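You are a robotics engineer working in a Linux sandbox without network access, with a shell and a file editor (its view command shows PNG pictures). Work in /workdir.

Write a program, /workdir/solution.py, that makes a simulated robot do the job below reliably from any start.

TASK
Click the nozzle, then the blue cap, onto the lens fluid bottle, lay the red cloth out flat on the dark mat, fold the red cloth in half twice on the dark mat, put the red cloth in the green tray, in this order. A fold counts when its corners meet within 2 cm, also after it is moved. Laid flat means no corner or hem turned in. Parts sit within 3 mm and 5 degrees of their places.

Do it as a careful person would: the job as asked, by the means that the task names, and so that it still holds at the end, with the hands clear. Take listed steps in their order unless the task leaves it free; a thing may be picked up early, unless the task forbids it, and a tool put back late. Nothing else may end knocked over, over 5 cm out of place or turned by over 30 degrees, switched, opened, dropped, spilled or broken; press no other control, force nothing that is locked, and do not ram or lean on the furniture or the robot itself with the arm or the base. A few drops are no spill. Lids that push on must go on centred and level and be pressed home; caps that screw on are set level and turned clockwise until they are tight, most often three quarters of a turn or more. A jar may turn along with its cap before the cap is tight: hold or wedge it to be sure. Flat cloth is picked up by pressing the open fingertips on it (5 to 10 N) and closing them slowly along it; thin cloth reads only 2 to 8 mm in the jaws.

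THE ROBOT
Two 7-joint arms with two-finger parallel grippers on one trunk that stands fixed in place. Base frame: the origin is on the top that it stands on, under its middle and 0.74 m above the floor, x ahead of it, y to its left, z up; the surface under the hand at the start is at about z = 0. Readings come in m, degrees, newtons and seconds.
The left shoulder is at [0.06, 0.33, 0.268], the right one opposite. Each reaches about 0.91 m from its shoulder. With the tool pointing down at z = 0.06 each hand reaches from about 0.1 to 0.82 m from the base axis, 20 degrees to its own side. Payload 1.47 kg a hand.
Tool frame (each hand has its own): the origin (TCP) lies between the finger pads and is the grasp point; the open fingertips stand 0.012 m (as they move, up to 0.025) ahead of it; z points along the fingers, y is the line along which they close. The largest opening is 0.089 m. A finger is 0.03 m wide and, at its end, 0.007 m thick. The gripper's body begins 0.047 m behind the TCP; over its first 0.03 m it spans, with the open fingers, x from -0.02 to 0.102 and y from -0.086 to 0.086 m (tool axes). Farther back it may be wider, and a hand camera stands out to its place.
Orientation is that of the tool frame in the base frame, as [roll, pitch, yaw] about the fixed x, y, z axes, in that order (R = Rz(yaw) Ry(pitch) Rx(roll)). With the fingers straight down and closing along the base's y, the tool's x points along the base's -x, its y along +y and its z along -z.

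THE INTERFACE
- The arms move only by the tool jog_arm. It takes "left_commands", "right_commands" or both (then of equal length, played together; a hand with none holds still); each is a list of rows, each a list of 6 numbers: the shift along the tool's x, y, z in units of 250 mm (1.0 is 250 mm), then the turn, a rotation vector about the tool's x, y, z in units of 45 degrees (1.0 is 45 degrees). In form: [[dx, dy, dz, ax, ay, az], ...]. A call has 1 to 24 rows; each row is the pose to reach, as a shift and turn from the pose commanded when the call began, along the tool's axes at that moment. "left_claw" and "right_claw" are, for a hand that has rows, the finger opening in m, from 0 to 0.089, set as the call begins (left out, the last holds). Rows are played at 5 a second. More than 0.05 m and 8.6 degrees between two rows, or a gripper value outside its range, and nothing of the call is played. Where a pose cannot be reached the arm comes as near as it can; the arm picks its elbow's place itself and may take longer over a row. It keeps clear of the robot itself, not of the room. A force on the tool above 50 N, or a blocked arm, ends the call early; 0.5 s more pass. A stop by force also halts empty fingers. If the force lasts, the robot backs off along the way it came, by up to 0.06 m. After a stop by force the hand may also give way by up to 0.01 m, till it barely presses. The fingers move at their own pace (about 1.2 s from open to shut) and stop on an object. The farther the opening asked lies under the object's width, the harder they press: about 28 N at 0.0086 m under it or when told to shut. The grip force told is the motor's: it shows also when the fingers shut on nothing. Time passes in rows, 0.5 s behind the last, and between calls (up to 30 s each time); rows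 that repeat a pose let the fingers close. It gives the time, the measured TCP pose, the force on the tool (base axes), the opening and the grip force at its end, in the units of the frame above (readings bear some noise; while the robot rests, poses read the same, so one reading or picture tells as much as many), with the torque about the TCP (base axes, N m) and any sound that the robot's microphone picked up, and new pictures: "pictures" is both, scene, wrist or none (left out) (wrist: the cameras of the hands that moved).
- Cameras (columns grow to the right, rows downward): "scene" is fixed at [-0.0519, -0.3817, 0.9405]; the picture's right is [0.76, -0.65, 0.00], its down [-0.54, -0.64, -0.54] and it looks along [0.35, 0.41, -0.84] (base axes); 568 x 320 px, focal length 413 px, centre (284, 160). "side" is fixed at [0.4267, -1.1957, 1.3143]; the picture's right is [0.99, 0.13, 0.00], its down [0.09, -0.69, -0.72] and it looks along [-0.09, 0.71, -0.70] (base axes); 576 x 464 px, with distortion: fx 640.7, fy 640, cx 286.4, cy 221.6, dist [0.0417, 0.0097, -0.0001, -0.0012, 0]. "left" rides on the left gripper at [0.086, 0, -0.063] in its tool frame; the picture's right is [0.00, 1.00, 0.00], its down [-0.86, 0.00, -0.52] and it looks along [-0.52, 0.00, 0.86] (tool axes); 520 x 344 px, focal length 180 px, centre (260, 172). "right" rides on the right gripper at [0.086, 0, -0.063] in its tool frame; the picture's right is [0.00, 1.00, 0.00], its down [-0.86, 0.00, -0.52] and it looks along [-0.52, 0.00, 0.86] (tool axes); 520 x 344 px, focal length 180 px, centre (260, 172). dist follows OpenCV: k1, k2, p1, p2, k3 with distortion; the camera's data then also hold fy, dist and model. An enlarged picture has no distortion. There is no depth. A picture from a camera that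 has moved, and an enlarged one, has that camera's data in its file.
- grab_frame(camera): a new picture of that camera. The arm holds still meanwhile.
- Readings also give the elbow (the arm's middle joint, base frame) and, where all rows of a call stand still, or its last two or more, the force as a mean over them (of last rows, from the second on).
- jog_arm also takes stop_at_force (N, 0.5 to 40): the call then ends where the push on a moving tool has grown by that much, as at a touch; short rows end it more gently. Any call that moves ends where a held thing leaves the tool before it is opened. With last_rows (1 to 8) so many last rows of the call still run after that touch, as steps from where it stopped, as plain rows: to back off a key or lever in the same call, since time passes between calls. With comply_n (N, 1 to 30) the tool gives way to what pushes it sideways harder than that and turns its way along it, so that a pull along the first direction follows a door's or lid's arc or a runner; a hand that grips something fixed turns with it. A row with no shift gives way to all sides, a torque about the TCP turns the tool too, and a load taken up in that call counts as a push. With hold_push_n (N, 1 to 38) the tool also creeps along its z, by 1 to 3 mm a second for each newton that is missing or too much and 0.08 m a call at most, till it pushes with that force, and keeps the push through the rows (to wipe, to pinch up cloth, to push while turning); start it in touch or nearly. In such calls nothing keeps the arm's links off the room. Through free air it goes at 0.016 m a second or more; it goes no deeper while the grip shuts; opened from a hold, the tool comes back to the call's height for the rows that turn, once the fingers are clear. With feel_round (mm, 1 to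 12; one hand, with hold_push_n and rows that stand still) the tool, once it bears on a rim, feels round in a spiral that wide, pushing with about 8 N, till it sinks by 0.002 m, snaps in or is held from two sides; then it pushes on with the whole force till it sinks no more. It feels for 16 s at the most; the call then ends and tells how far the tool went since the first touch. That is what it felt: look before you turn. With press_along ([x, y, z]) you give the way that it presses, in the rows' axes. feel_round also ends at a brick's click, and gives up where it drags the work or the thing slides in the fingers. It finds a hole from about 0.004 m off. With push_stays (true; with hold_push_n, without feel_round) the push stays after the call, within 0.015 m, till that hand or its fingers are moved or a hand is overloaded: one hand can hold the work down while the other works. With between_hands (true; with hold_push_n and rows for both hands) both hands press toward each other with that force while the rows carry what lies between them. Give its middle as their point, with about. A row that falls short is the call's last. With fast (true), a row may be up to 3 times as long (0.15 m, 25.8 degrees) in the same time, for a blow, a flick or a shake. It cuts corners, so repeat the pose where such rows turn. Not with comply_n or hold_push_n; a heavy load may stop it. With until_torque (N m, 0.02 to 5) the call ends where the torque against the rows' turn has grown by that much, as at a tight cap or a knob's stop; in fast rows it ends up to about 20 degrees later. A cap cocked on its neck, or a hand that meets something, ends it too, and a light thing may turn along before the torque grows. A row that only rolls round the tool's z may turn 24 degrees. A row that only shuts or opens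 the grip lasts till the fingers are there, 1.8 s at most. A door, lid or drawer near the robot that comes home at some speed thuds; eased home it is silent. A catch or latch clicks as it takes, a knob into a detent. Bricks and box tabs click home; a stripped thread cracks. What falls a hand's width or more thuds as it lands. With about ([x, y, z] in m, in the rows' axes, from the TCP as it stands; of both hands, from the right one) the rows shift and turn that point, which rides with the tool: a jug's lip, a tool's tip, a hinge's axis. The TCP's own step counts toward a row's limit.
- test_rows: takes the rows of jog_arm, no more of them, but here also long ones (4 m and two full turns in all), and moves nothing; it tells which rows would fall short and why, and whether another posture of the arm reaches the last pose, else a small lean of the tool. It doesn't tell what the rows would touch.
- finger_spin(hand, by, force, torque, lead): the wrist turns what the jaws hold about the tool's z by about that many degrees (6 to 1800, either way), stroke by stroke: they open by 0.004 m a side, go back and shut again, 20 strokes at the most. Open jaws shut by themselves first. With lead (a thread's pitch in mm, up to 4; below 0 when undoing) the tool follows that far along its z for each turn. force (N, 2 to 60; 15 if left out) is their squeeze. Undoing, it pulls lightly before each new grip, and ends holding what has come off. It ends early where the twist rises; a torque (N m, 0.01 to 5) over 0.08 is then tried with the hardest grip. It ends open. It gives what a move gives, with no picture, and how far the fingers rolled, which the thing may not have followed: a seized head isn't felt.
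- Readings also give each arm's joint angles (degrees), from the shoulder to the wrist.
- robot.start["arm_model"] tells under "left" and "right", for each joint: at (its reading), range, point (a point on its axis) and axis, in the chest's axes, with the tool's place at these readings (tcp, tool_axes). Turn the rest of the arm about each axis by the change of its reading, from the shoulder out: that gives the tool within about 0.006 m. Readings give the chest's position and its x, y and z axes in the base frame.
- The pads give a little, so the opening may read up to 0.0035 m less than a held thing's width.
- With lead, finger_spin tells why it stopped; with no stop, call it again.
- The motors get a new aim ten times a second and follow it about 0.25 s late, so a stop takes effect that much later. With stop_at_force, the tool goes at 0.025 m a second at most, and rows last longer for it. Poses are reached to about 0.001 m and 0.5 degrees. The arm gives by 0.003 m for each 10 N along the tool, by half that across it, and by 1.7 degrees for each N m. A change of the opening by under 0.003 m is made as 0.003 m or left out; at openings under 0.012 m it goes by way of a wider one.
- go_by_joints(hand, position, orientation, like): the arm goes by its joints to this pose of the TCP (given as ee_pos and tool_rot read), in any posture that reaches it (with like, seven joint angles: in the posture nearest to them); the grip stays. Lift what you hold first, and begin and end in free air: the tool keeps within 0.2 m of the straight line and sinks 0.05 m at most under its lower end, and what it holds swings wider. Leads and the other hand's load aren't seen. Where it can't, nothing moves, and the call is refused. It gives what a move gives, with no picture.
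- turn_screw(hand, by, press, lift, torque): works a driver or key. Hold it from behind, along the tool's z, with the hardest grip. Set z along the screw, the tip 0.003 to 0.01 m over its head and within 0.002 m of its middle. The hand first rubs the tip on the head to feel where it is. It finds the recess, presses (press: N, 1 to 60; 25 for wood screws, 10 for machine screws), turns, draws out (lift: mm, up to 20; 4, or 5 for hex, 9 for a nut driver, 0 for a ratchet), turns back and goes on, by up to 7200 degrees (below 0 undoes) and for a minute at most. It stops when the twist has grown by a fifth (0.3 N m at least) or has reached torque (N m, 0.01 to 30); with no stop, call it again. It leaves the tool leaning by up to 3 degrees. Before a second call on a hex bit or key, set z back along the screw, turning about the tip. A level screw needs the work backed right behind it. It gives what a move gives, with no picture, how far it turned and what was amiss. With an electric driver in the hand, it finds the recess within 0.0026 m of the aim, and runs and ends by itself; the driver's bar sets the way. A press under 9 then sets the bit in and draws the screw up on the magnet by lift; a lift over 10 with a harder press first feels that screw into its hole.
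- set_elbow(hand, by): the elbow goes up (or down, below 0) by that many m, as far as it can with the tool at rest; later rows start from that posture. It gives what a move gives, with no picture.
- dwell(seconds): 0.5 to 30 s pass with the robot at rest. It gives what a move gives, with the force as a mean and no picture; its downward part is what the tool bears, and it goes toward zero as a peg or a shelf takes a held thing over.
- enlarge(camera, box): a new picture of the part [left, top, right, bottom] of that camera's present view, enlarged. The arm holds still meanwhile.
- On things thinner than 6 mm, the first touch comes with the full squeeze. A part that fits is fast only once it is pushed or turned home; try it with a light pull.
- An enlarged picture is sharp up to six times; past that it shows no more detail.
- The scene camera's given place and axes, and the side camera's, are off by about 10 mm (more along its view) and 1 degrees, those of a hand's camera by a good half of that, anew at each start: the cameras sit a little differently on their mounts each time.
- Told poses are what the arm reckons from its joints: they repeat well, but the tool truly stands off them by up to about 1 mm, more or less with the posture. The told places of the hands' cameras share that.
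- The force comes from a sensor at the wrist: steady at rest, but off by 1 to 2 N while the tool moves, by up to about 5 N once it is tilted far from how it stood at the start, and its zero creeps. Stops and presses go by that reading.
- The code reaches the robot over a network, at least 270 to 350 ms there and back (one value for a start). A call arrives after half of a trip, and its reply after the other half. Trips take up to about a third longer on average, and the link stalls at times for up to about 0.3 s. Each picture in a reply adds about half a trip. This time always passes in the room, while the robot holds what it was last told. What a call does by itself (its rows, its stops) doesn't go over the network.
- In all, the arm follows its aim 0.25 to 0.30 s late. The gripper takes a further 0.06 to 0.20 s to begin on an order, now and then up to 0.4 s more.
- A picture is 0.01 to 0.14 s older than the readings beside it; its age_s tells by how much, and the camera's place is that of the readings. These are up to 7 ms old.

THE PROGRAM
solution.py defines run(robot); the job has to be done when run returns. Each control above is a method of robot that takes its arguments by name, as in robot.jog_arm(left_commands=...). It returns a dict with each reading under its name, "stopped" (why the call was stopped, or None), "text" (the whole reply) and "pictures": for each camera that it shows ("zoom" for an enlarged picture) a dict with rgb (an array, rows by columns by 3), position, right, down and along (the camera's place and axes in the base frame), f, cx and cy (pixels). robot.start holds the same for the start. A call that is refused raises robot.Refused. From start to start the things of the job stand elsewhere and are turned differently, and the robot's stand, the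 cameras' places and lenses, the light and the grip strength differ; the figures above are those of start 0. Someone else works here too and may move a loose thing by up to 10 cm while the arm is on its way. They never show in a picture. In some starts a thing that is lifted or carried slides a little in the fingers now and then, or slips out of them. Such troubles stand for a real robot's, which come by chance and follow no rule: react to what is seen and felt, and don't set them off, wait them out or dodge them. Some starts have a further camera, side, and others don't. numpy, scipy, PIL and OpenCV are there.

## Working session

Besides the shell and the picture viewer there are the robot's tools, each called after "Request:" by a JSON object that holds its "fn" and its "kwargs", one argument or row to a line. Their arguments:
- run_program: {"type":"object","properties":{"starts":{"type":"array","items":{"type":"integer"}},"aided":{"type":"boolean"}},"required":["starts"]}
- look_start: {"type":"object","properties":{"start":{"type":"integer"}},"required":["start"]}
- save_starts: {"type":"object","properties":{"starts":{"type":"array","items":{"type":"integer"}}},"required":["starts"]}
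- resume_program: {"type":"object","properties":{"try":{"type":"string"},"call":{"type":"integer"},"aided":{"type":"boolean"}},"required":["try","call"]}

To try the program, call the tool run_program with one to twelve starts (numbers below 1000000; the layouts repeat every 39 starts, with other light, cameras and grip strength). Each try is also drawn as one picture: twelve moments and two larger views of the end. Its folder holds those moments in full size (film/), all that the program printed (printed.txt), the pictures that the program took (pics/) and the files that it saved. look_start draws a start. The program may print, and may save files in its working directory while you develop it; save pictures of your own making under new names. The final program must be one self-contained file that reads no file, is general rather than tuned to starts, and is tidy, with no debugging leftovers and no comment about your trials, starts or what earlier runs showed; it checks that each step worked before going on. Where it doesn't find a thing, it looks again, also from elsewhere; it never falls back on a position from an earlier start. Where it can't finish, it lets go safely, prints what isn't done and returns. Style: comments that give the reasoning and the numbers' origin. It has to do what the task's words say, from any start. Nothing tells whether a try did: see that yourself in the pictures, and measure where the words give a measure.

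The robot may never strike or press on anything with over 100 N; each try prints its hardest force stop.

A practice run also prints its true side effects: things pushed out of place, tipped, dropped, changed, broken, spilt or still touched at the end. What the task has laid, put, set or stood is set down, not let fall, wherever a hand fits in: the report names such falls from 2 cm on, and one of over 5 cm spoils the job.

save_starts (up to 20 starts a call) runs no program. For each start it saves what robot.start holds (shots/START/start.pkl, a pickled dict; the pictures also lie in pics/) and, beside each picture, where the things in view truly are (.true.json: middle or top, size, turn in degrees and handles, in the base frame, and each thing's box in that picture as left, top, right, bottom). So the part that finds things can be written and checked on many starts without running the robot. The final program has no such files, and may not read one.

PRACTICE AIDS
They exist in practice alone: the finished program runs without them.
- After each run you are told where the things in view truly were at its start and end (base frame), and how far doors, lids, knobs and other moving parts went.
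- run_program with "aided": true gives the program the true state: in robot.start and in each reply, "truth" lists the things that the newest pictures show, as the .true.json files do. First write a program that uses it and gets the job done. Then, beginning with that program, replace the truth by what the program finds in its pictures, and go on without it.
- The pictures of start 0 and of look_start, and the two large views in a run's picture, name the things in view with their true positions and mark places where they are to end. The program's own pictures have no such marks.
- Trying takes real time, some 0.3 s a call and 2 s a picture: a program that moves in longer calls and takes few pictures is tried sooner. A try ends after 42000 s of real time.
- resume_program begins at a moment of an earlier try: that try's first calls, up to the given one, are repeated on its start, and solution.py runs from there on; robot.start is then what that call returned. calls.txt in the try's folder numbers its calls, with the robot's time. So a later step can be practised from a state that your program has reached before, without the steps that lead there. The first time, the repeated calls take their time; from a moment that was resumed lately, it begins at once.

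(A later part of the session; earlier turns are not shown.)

```bash
cd /workdir && cat dev/flatten.py
```

```text
PATIENCE = 3000     # seconds of the robot's time after which no new attempt on the cloth is begun


def grips_at(shape, tip, toward):
    """Places to pinch a tip, each with the azimuth of the ridge that the jaws will raise; the best first."""
    arms = sorted(tip.arms, key=lambda arm: -arm @ toward)
    if tip.square or (shape.layered and 72 < tip.angle < 108):
        # A square corner is taken just inside one hem, best with the ridge along the line that will be
        # pulled taut; a tab stays under the outer finger, which later draws the ridge out again.
        grips = [(tip.xy + along * (0.013 + tip.turned_in) + across * 0.031, azimuth(-along))
                 for along, across in (arms, arms[::-1])]
        grips = [grip for grip in grips if shape.depth(grip[0]) > 0.007]
        if grips:
            return grips
    # Otherwise go in toward the bulk of the cloth nearby: a crease made close to a corner stays as a dog-ear.
    cloth = shape.plan.place(np.argwhere(shape.mask)[::5, ::-1])
    inward = unit(cloth[np.linalg.norm(cloth - tip.xy, axis=1) < 0.06].mean(axis=0) - tip.xy)
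    if tip.angle > 140:
        return [(tip.xy + inward * 0.031, azimuth(inward) + 90 + turn) for turn in (0, 30, -30)]
    return [(tip.xy + inward * 0.045, azimuth(-inward) + turn) for turn in (0, 35, -35)]


def pair_worth(shape, a, b):
    """How well two tips promise to open the cloth. Best are the two ends of one hem."""
    length, worth = dist(a.xy, b.xy), 0.0
    for tip, other in ((a, b), (b, a)):
        aside = np.degrees(np.arccos(np.clip(max(arm @ unit(other.xy - tip.xy) for arm in tip.arms), -1, 1)))
        worth += tip.chance * np.interp(aside, (12, 35), (2.0, 1.0))
    # Tips farther apart than a hem is long would fold the cloth to a triangle.
    return worth + np.interp(length, (0.15, 0.27, 0.305, 0.33), (0.0, 1.0, 1.0, -0.5 if shape.area < 0.4 * SIDE ** 2 else -2.5))


def hem_pairs(shape, corner):
    """(worth, corner, point) for points part of the way along a corner's two hems.

    Hung from such a pair, the cloth lets the corner's other hem fall straight, which brings out the next corner.
    """
    for way, length in itertools.product((1, -1), (0.17, 0.2, 0.145)):
        along = shape.follow(corner, way)
        beyond = along[np.linalg.norm(shape.line[along] - corner.xy, axis=1) > length]
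        if len(beyond):
            point = Tip(shape, beyond[0])
            point.angle, point.chance = 180, 0.0
            point.k = "h"  #DEV
            # Of a heap, hardly any other tip is what it seems.
            yield 2 * corner.chance + 8 * min(shape.straight_run(corner, way), 0.15) - 3 * abs(length - 0.17) \
                + (0.7 if shape.area < 0.4 * SIDE ** 2 else -0.4), corner, point


def tip_pairs(shape):
    """(worth, tip, tip) for all ways to take up a cloth that isn't open yet."""
    pairs = [(pair_worth(shape, a, b), a, b) for a, b in itertools.combinations(shape.tips, 2)]
    return pairs + [pair for tip in shape.tips if tip.chance > 0.4 for pair in hem_pairs(shape, tip)]


def side_pairs(shape, avoid):
    """(worth, corner, corner) for the four sides of an open cloth. The side toward `avoid` had better hang free."""
    tips = [shape.corner_tip(k) for k in range(4)]
    return [(5 + a.chance + b.chance - (a.turned_in > 0) - (b.turned_in > 0) - unit(a.xy + b.xy - 2 * shape.middle) @ avoid, a, b)
            for a, b in zip(tips, np.roll(tips, -1))]


class Flattener(ClothWork):
    """Lays the cloth out flat on the mat."""

    def __init__(self, bench):
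        super().__init__(bench)
        self.random = np.random.default_rng(0)
        self.begin()
        # The flat cloth is to lie as far right as tray and bottle allow, for the right arm's reach.
        mat = self.room.mat
        for y in np.arange(max(mat.middle[1] - 0.06, 0.10), mat.middle[1] + 0.08, 0.01):
            sheet = Rectangle((0.41, y), 0, (SIDE + 0.08, SIDE))
            hem = np.linspace(*sheet.corners()[2:], 9)
            if self.room.tray.outside(hem).min() > 0.04 and sheet.outside(self.room.things["bottle"]) > 0.07:
                break
        self.place = sheet.middle

    def begin(self):
        self.areas, self.missed = [], []        # the areas that led to a hang, and where a pinch came up empty
        self.chanciness = 0.0                   # grows with every hang, so that no choice is repeated for ever
        self.rehung = 0                         # how often the open cloth has been hung anew with this face up
        self.forget_lie()

    def forget_lie(self):
        """Drop what is known about the way the cloth lies now."""
        self.last_held, self.held_side, self.turned = [], np.zeros(2), False
        self.swept, self.swept_ears, self.pulls = [], [], 0

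    def lay_flat(self, loose):
        """Spread the cloth by its best corners until it lies open, then sweep out what is left.

        After a fold that failed, `loose` tells where the cloth's own corners lie.
        """
        self.begin()
        for count in itertools.count():
            if self.bench.reading["time"] > PATIENCE:
                raise Failed("the cloth would not lie flat")
            shape = self.view(tag="flat")
            try:
                if count == 0 and loose and shape.area < 0.6 * SIDE ** 2:
                    self.unfold(shape, loose)
                elif not self.lies_open(shape):
                    self.open_up(shape)
                elif not self.touch_up(shape, 0.0001 * np.clip(count - 12, 0, 20)):
                    return shape
            except Setback as setback:
                print("Trying again:", setback)

    def lies_open(self, shape):
        # Turned over, the cloth has the strip that was held lying on its top, and is that much shorter.
        area, side = (0.64, 0.18) if self.turned else (0.78, 0.21)
        return shape.area > area * SIDE ** 2 and shape.sides.min() > side and shape.missing.max() < 0.06

    def unfold(self, shape, loose):
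        """Lift a strip by the top layer at its two loose corners, or a packet at its one."""
        shape.layered = True
        for tip in shape.tips:
            tip.chance = np.exp(-min(dist(tip.xy, xy) for xy in loose) / 0.06)
        self.hang_anew(shape, tip_pairs(shape) if len(loose) == 2 else [])

    def open_up(self, shape):
        """Hang a cloth that lies in folds from its most promising tips."""
        area = shape.area / SIDE ** 2
        stuck = any(area < before + 0.03 for before in self.areas[-1:])
        self.areas.append(area)
        self.rehung = 0
        if area < 0.6 and len(self.areas) > 3 and max(self.areas[-3:]) < max(self.areas[:-3]) + 0.03:
            # Three times in vain: the hands keep taking several layers at once. Hung from one layer, the others drop.
            shape.layered, self.areas = True, []
            return self.hang_anew(shape, [])
        # The same two tips again would only bring the same result.
        self.hang_anew(shape, [(worth - 2.0 * (stuck and self.was_held(a.xy) and self.was_held(b.xy)), a, b)
                               for worth, a, b in tip_pairs(shape)])

    def was_held(self, xy):
        return any(dist(xy, held) < 0.07 for held in self.last_held)

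    def touch_up(self, shape, slack):
        """Do the one thing that the open cloth needs most. False if it lies flat already.

        Creases add up with handling and shorten the cloth, so its measures may fall short by some slack.
        """
        on_mat = self.room.mat.outside(shape.line).max() < 0 < self.room.tray.outside(shape.line).min() - 0.005
        faults, turn_over = self.faults(shape, 0.02), False
        LOG("FAULTS", [(round(1000 * f[0]), f[1], f[2]) for f in faults if f[0] > 0.008], "angles", shape.angles.round(), "on mat", on_mat, "rehung", self.rehung)  #DEV
        # A large flap falls open when the cloth hangs; a small one has set, and is swept open if it lies on top.
        if on_mat and (self.turned or self.rehung or max(self.faults(shape, 0.16))[0] < 0.028):
            if self.sweep_ear(shape):
                return True
            if not self.turned and not shape.ears.any():
                if self.sweep_worst(shape, faults):
                    return True
                # Creases shorten a lane a little, but a turned hem costs 15 mm and 5 % of the area.
                if max(faults)[0] < 0.015 + slack:
                    self.pulls += 1
                    if self.pulls <= 3 and self.square_up(shape):
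                        return True
                    if shape.diagonals.min() > DIAGONAL - 0.01 - slack and shape.hems.min() > SIDE - 0.01 - slack \
                            and shape.area > (SIDE - 0.0007 - slack) ** 2:
                        return False
            # What has hung free and been swept, and is still there, is folded under: it has to come to the top.
            has_set = any(not self.was_held(corner) for corner in shape.corners[shape.ears & (shape.angles > 119)])
            turn_over = not self.turned and (has_set or self.rehung >= 2 and (shape.ears.any() or max(faults)[0] > 0.012))
        self.rehung, self.areas = 0 if turn_over else self.rehung + 1, []
        self.hang_anew(shape, side_pairs(shape, self.held_side * (3.0 if self.turned else 0.4)), turn_over)
        return True

    def hang_anew(self, shape, pairs, turn_over=False):
        """Spread the cloth by two tips, or if no two can be had, fetch it by one."""
        for poses, path, way in itertools.islice(self.plan_spread(shape, pairs, turn_over), 4):
            if self.feasible(poses, path):
                return self.spread(poses, path, way, shape.layered, turn_over)
        self.fetch(shape)

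    def feasible(self, poses, path):
        """Bring the hands over their grips, and ask the robot whether it could go on from there."""
        try:
            self.hover(poses)
        except Setback:
            return False
        return self.bench.can_go({hand: [poses[hand]] + steps for hand, steps in by_hand(path).items()})

    def fetch(self, shape):
        """Lift the cloth by one tip, so that it unfolds by its weight, and draw it out on the mat."""
        options = []
        for tip in shape.tips:
            worth = tip.chance + 0.2 * self.random.random()
            for xy, ridge in grips_at(shape, tip, tip.arms[0])[:2]:
                for hand in HANDS:
                    for yaw in (ridge, ridge + 180):
                        pose = astride(hand, xy, yaw)
                        # In the end the cloth trails behind the hand as it lay, with the same face up.
                        last = pose.yaw + wrap(azimuth(-self.DRAW[hand]) - azimuth(tip.inward))
                        twist = abs(last - arm_azimuth(hand, self.place))
                        if self.grip_room({hand: pose}) > 0:
                            cost = np.linalg.norm(pose.lean) / 30 + max(twist - 100, 0) / 200 + arm_radius(hand, xy)
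                            options.append((worth - cost - 30 * strain({hand: pose}), hand, pose, last))
        if not options:
            raise Failed("the cloth shows no tip to take it by")
        _, hand, pose, last = max(options, key=lambda option: option[0])
        mark(self, [pose.xy], "fetch " + hand[0]); LOG("FETCH", hand)  #DEV
        self.hover({hand: pose})
        if self.pinch({hand: pose}, shape.layered):
            self.forget_lie()
            self.draw_out(hand, last)
        else:
            self.withdraw([hand])

    DRAW = {"left": heading(80), "right": heading(-80)}     # each hand draws toward its own side

    def draw_out(self, hand, yaw):
        """Carry the cloth, hanging from one hand, to the other side of the mat and draw it back across."""
        bench, way = self.bench, self.DRAW[hand]
        held = bench.aim[hand].but(lean=(0, 0))
        yaw = np.clip(yaw, *(arm_azimuth(hand, self.place) + np.array([-125, 125])))
        middle = self.room.mat.middle
        ends = [Pose(self.place + way * 0.15 + (-0.05, 0.03 + aside), 0.03, yaw) for aside in np.arange(0, 0.08, 0.01)]
        end = max(ends, key=lambda end: min(self.room.margin({hand: within_reach(hand, end.but(xy=end.xy + way * 0.02))}), 0.008)).xy
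        start = end - way * 0.335
        start[1] = np.clip(start[1], middle[1] - 0.13, bench.parking["left"].xy[1] - 0.22)
        # Hanging by a corner the cloth is 0.41 m long; from 0.54 m it clears the bottle.
        high = [held.but(z=0.25), held.but(z=0.54), Pose((held.xy + start) / 2, 0.54, (held.yaw + yaw) / 2),
                Pose(start, 0.48, yaw)]
        self.carry([{hand: pose} for pose in high], rest=5)
        low = [Pose(start + way * 0.01, 0.40, yaw)] + [Pose(end + way * run, z, yaw) for run, z in ((-0.025, 0.07), (0.005, 0.045), (0, 0.03))]
        self.carry([{hand: pose} for pose in low], speed=0.15)
        self.unpinch([hand], way)
        self.room.things["cloth"] = self.place

    def plan_spread(self, shape, offers, turn_over):
        """Grips on pairs of tips that the two hands can take, with the way to carry them; the most promising first."""
        pairs = []
        for worth, a, b in offers:
            missed = sum(min(dist(xy, a.xy), dist(xy, b.xy)) < 0.05 for xy in self.missed)
            # The arms are cramped where they draw the cloth toward the robot.
            cramped = shape.area > 0.5 * SIDE ** 2 and unit(2 * shape.middle - a.xy - b.xy)[0] > 0.4 and not turn_over
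            if dist(a.xy, b.xy) > 0.12 and worth > 0:
                pairs.append((worth + self.chanciness * self.random.random() - missed - 0.7 * cramped, a, b))
        self.chanciness = min(self.chanciness + 0.1, 0.5)
        for _, a, b in sorted(pairs, key=lambda pair: -pair[0])[:12]:
            ways = [*self.ways_to_hang(shape, a, b, turn_over), *self.ways_to_hang(shape, b, a, turn_over)]
            if ways:
                LOG("PAIR", a.k, b.k, round(dist(a.xy, b.xy), 2), "worth %.2f" % _, "over", turn_over)  #DEV
                yield max(ways, key=lambda option: option[0])[1:]

    def stances(self, shape, hand, tip, toward):
        """(cost, pose) for the ways in which a hand can stand on a tip."""
        for rank, (xy, ridge) in enumerate(grips_at(shape, tip, toward)):
            for flip, lean in itertools.product((0, 180), (0, 12)):
                # Hands that stand close have to lean away from each other.
                pose = astride(hand, xy, ridge + flip, heading(ridge) * lean * np.sign(heading(ridge) @ toward))
                if self.grip_room({hand: pose}) > 0.002:
                    yield rank / 200 + flip / 90000 + np.linalg.norm(pose.lean) / 1500, pose

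    def ways_to_hang(self, shape, left, right, turn_over):
        """Workable ways (score, grips, path, direction of the lay) for these tips in these hands."""
        line = unit(left.xy - right.xy)
        if abs(wrap(90 - azimuth(line))) > 115:
            return
        stances = itertools.product(self.stances(shape, "left", left, -line), self.stances(shape, "right", right, line))
        grips = ((a + b, dict(zip(HANDS, poses))) for (a, b), poses in
                 sorted((tuple(zip(*pair)) for pair in stances), key=lambda pair: sum(pair[0])))
        for cost, poses in itertools.islice((grip for grip in grips if self.grip_room(grip[1]) > 0.002), 6):
            # Drawn on the way that it already trails, the cloth keeps the same face up.
            middle, turn = midpoint(poses), wrap(90 - bearing(poses))
            way = 1 if ((middle - shape.middle) @ heading(-turn) > -0.02) != turn_over else -1
            hang = np.array([0.225 if way > 0 else self.room.mat.middle[0] + 0.18, self.place[1]])
            # Off the mat the cloth goes up first, to pass over the bottle.
            shares = np.linspace(0, 1, 7) ** (1 if self.room.mat.outside(shape.middle) < 0 else 2.2)
            slack = np.clip(width(poses) - 0.2, 0, 0.02)
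            path = [carried(upright(poses), middle + (hang - middle) * t, z, turn * t, -slack)
                    for t, z in zip(shares, (0.14, 0.25, 0.36, 0.38, 0.38, 0.38, 0.38))]
            # Near the end of its range a wrist stops turning along, and the cloth twists instead.
            twist = 0.0
            for step, share in zip(path, shares):
                for hand, limits in (("left", (-150, 140)), ("right", (-105, 190))):
                    free, middle_yaw = step[hand].yaw, arm_azimuth(hand, step[hand].xy)
                    yaw = free + (np.clip(free, *limits) - free) * min(1, 3 * share)
                    step[hand].yaw = np.clip(yaw, middle_yaw - 163, middle_yaw + 163)
                    twist = max(twist, abs(step[hand].yaw - free))
            steps = [poses] + [eased(step) for step in path]
            halfway = [{hand: a[hand].toward(b[hand], 0.5) for hand in HANDS} for a, b in zip(steps, steps[1:])]
            room = min(self.path_room(path), *(self.room.margin(step) + 0.005 for step in halfway))
            if room > 0.002:
                room = min(room, 0.01) + min(self.path_room(self.lay_path(path[-1], way, self.place[1])[-1:]), 0) / 2
                yield room + way / 300 - (abs(turn) + 10 * twist) / 30000 - cost, poses, path, way

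    @staticmethod
    def lay_path(poses, way, y):
        """Steps that draw the hanging cloth down; the last is where the hands end after letting go.

        Its lower hem hangs 0.275 m under the hands and first skims the mat, which uncurls it. Drawing
        it 0.035 m farther than it is long pulls it straight. The hands land moving a little
        backward, so that the tab beyond the jaws is not tucked under.
        """
        steps = ((0.0, 0.285), (0.08, 0.258), (0.16, 0.2), (0.225, 0.12), (0.285, 0.045), (0.282, 0.03), (0.305, 0.03))
        return [carried(upright(poses), np.array([midpoint(poses)[0] + way * run, y]), z) for run, z in steps]

    def pull_taut(self):
        """Part the hands until the cloth between them pulls with 2 N, then ease off."""
        bench = self.bench
        poses = dict(bench.aim)
        middle, z = midpoint(poses), poses["left"].z
        # Grips on opposite corners are 0.35 m apart; a pull along that line would skew the weave.
        bench.move(carried(poses, middle, z, wider=0.34 - width(poses)), speed=0.025, stop_at_force=2)
        return carried(poses, middle, z, wider=width(bench.aim) - 0.005 - width(poses))

    def spread(self, poses, path, way, layered, turn_over):
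        """Hang the cloth from two tips, pull them apart and draw it down flat across the mat."""
        bench = self.bench
        mark(self, [p.xy for p in poses.values()], "way %d" % way); LOG("WAY", way)  #DEV
        held = self.pinch(poses, layered)
        self.missed = [] if len(held) == 2 else self.missed + [poses[hand].xy for hand in HANDS if hand not in held]
        if len(held) < 2:
            return self.unpinch(HANDS)
        self.forget_lie()
        self.carry(path)
        taut = self.pull_taut()
        held = self.holding(HANDS)
        LOG("TAUT %.3f" % width(taut), held)  #DEV
        if len(held) < 2:
            for hand in HANDS:
                if hand not in held:
                    bench.park(hand)
            for hand in held:
                self.draw_out(hand, bench.aim[hand].yaw)
            return
        bench.move(taut, rest=5)
        lays = [self.lay_path(taut, way, self.place[1] + aside) for aside in np.arange(0, 0.09, 0.01)]
        lay = max(lays, key=lambda lay: min(self.path_room(lay[3:]), 0.008))
        # The arms cut corners, so they rest before they turn back.
        self.carry(lay[:-2], speed=0.15, rest=1)
        self.carry(lay[-2:-1], speed=0.06)
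        self.last_held, self.held_side, self.turned = [pose.xy for pose in lay[-1].values()], np.array([way, 0.0]), turn_over
        self.unpinch(HANDS, self.held_side)
        self.room.things["cloth"] = midpoint(lay[-1]) - self.held_side * 0.13

    @staticmethod
    def faults(shape, inset):
        """(shortfall, side, share) for the lanes along the middle and so far inside both hems, toward each side."""
        return [(SIDE - np.ptp(shape.span(*shape.lane(side, share))), side, share)
                for side in range(4) for share in (inset, 0.5, 1 - inset)]

    def sweep_ear(self, shape):
        """Sweep once along a hem and out over a dog-ear. True if anything was done."""
        for k in np.flatnonzero(shape.ears):
            corner = shape.corners[k]
            under_strip = self.turned and (corner - shape.middle) @ self.held_side > 0
            if under_strip or any(dist(corner, xy) < 0.06 for xy in self.swept_ears):
                continue
            self.swept_ears.append(corner)
            # The hands work best side by side.
            lanes = sorted((shape.lane(k, 0.06), shape.lane(k - 1, 0.94)), key=lambda lane: abs(lane[1][0] - lane[0][0]))
            if self.sweep_lane(shape, *lanes[0], 1.5 * shape.missing[k]):
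                return True
        return False

    def sweep_worst(self, shape, faults):
        """Sweep along the lane that falls shortest, unless that has proved of no use. True if anything was done."""
        options, swept = [], self.swept
        for shortfall, side, share in faults:
            start, end = shape.lane(side, share)
            # The fault lies at the end where the outline falls back, or else where the shading is uneven.
            cut = dist(start, end) - shape.span(start, end)[1]
            start, end = shape.lane(side, np.clip(share, 0.06, 0.94))
            way = unit(end - start)
            rough = shape.roughness(end - way * 0.08, end - way * 0.006)
            in_vain = [was for xy, along, was in swept if was < shortfall + 0.004
                       and dist(xy, end) < 0.06 and (along @ way > 0.7 or shortfall > 0.014)]
            if shortfall > 0.008 and not in_vain and sum(was < shortfall + 0.004 for _, _, was in swept[-2:]) < 2:
                options.append((shortfall + 2 * cut + rough / 50 + 0.004 * way @ self.held_side, shortfall, start, end))
        for _, shortfall, start, end in sorted(options, key=lambda option: -option[0]) if len(swept) < 6 else []:
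            if self.sweep_lane(shape, start, end, shortfall):
                swept.append((end, unit(end - start), shortfall))
                return True
        return False

    def sweep_lane(self, shape, start, end, shortfall):
        """Sweep out a lane's far end, with both hands or else with one. False if there is no room for either."""
        way, length = unit(end - start), dist(start, end)
        # The finger starts behind the free edge of anything that is folded back, as far as the
        # 0.125 m between the hands allow, and runs out past the hem.
        pin = np.clip(length - 0.2, 0.022, 0.045)
        begin = max(length - shortfall - 0.035, pin + 0.125)
        return self.sweep(*(start + way * run for run in (pin, begin, min(SIDE + 0.012, length + 0.07))), shape.middle) \
            or self.smooth(end - way * (min(shortfall, 0.03) + 0.025), way)

    def smooth(self, start, way):
        """Press the shut fingers on the cloth and open them: the rear one holds it, the front one sweeps."""
        bench, opening, options = self.bench, 0.069, []
        for hand, turn in itertools.product(HANDS, (90, -90)):
            first = astride(hand, start, azimuth(way) + turn)
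            last = first.but(xy=first.xy + way * opening / 2)
            room = min(self.grip_room({hand: first}), self.grip_room({hand: last}))
            options.append((min(room, 0.015) - strain({hand: first}) - (room < 0), room, hand, first, last))
        _, room, hand, first, last = max(options, key=lambda option: option[0])
        LOG("SMOOTH room %.3f" % room, hand, start, way)  #DEV
        if room < 0:
            return False
        mark(self, [start, start + way * opening], "smooth")  #DEV
        self.hover({hand: first})
        self.set_on({hand: first}, 0.012)
        bench.stay([hand], 2, hold_push_n=5)
        # The fingertips draw back as they part; in steps, the push keeps up with that.
        for share in (0.4, 0.7, 1.0):
            bench.move({hand: first.toward(last, share).but(z=bench.aim[hand].z)},
                       speed=0.035, rest=1, hold_push_n=5, claw=share * opening)
        self.withdraw([hand])
        return True

    def sweep(self, pin, start, end, middle):
        """Hold the cloth down with one hand and slide the other's fingertips over it. False if they can't."""
        bench, way, options = self.bench, unit(end - start), []
        inward = left_of(way) * np.sign(left_of(way) @ (middle - pin))
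        # The arms don't cross.
        hands = [hand for hand, side in zip(HANDS, (1, -1)) if side * (end - pin)[1] > -0.08]
        for hand, (inset, back) in itertools.product(hands, ((0.0, 0), (0.0, 14), (0.03, 14))):
            # The hand that holds may lean back toward its shoulder, out of the other arm's way.
            held = heading(arm_azimuth(OTHER[hand], pin)) * back
            for lean, side, turn in np.ndindex(3, 2, 4):
                poses = {hand: by_fingertips(hand, start, azimuth(way) + 90 + 180 * side, way * 12 * lean),
                         OTHER[hand]: by_fingertips(OTHER[hand], pin + inward * inset, azimuth(way) + 90 * turn, held)}
                last = within_reach(hand, poses[hand].but(xy=poses[hand].xy + end - start))
                room = min(self.grip_room(poses), self.grip_room({**poses, hand: last}))
                options.append((min(room, 0.015) - strain(poses) - inset / 3 - (room < 0), room, hand, poses, last))
        _, room, hand, poses, last = max(options, key=lambda option: option[0])
        LOG("SWEEP room %.3f" % room, hand, start, end)  #DEV
        if room < 0:
            return False
        mark(self, [start, end], "sweep")  #DEV
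        self.hover(poses)
        self.set_on(poses, 0.012)
        bench.stay([OTHER[hand]], 3, hold_push_n=8)
        bench.stay([hand], 2, hold_push_n=3)
        bench.move({hand: last.but(z=bench.aim[hand].z)}, speed=0.04, rest=1, hold_push_n=3)
        # A finger that drags much harder than it presses has caught in a wrinkle, and would lift the cloth.
        if -bench.force(hand)[:2] @ way > 5:
            LOG("SNAG", bench.force(hand))  #DEV
            bench.shift([hand], -way * 0.015, 0.003, speed=0.05)
            bench.stay(HANDS, 2, claw=0.025)
        self.withdraw(HANDS)
        return True

    def square_up(self, shape):
        """Pull the shorter diagonal out: a woven cloth keeps a skew, which would part the folded corners."""
        diagonals = shape.diagonals
        LOG("SKEW", diagonals)  #DEV
        if np.ptp(diagonals) < 0.007 and diagonals.min() > DIAGONAL - 0.008:
            return False
        ends = shape.corners[int(np.argmin(diagonals))::2]
        for a, b in (ends, ends[::-1]):
            way = unit(b - a)
            if self.sweep(a + way * 0.04, b - way * 0.04, b + way * (np.ptp(diagonals) / 2 + 0.006 - 0.04), shape.middle):
                return True
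        return False
```

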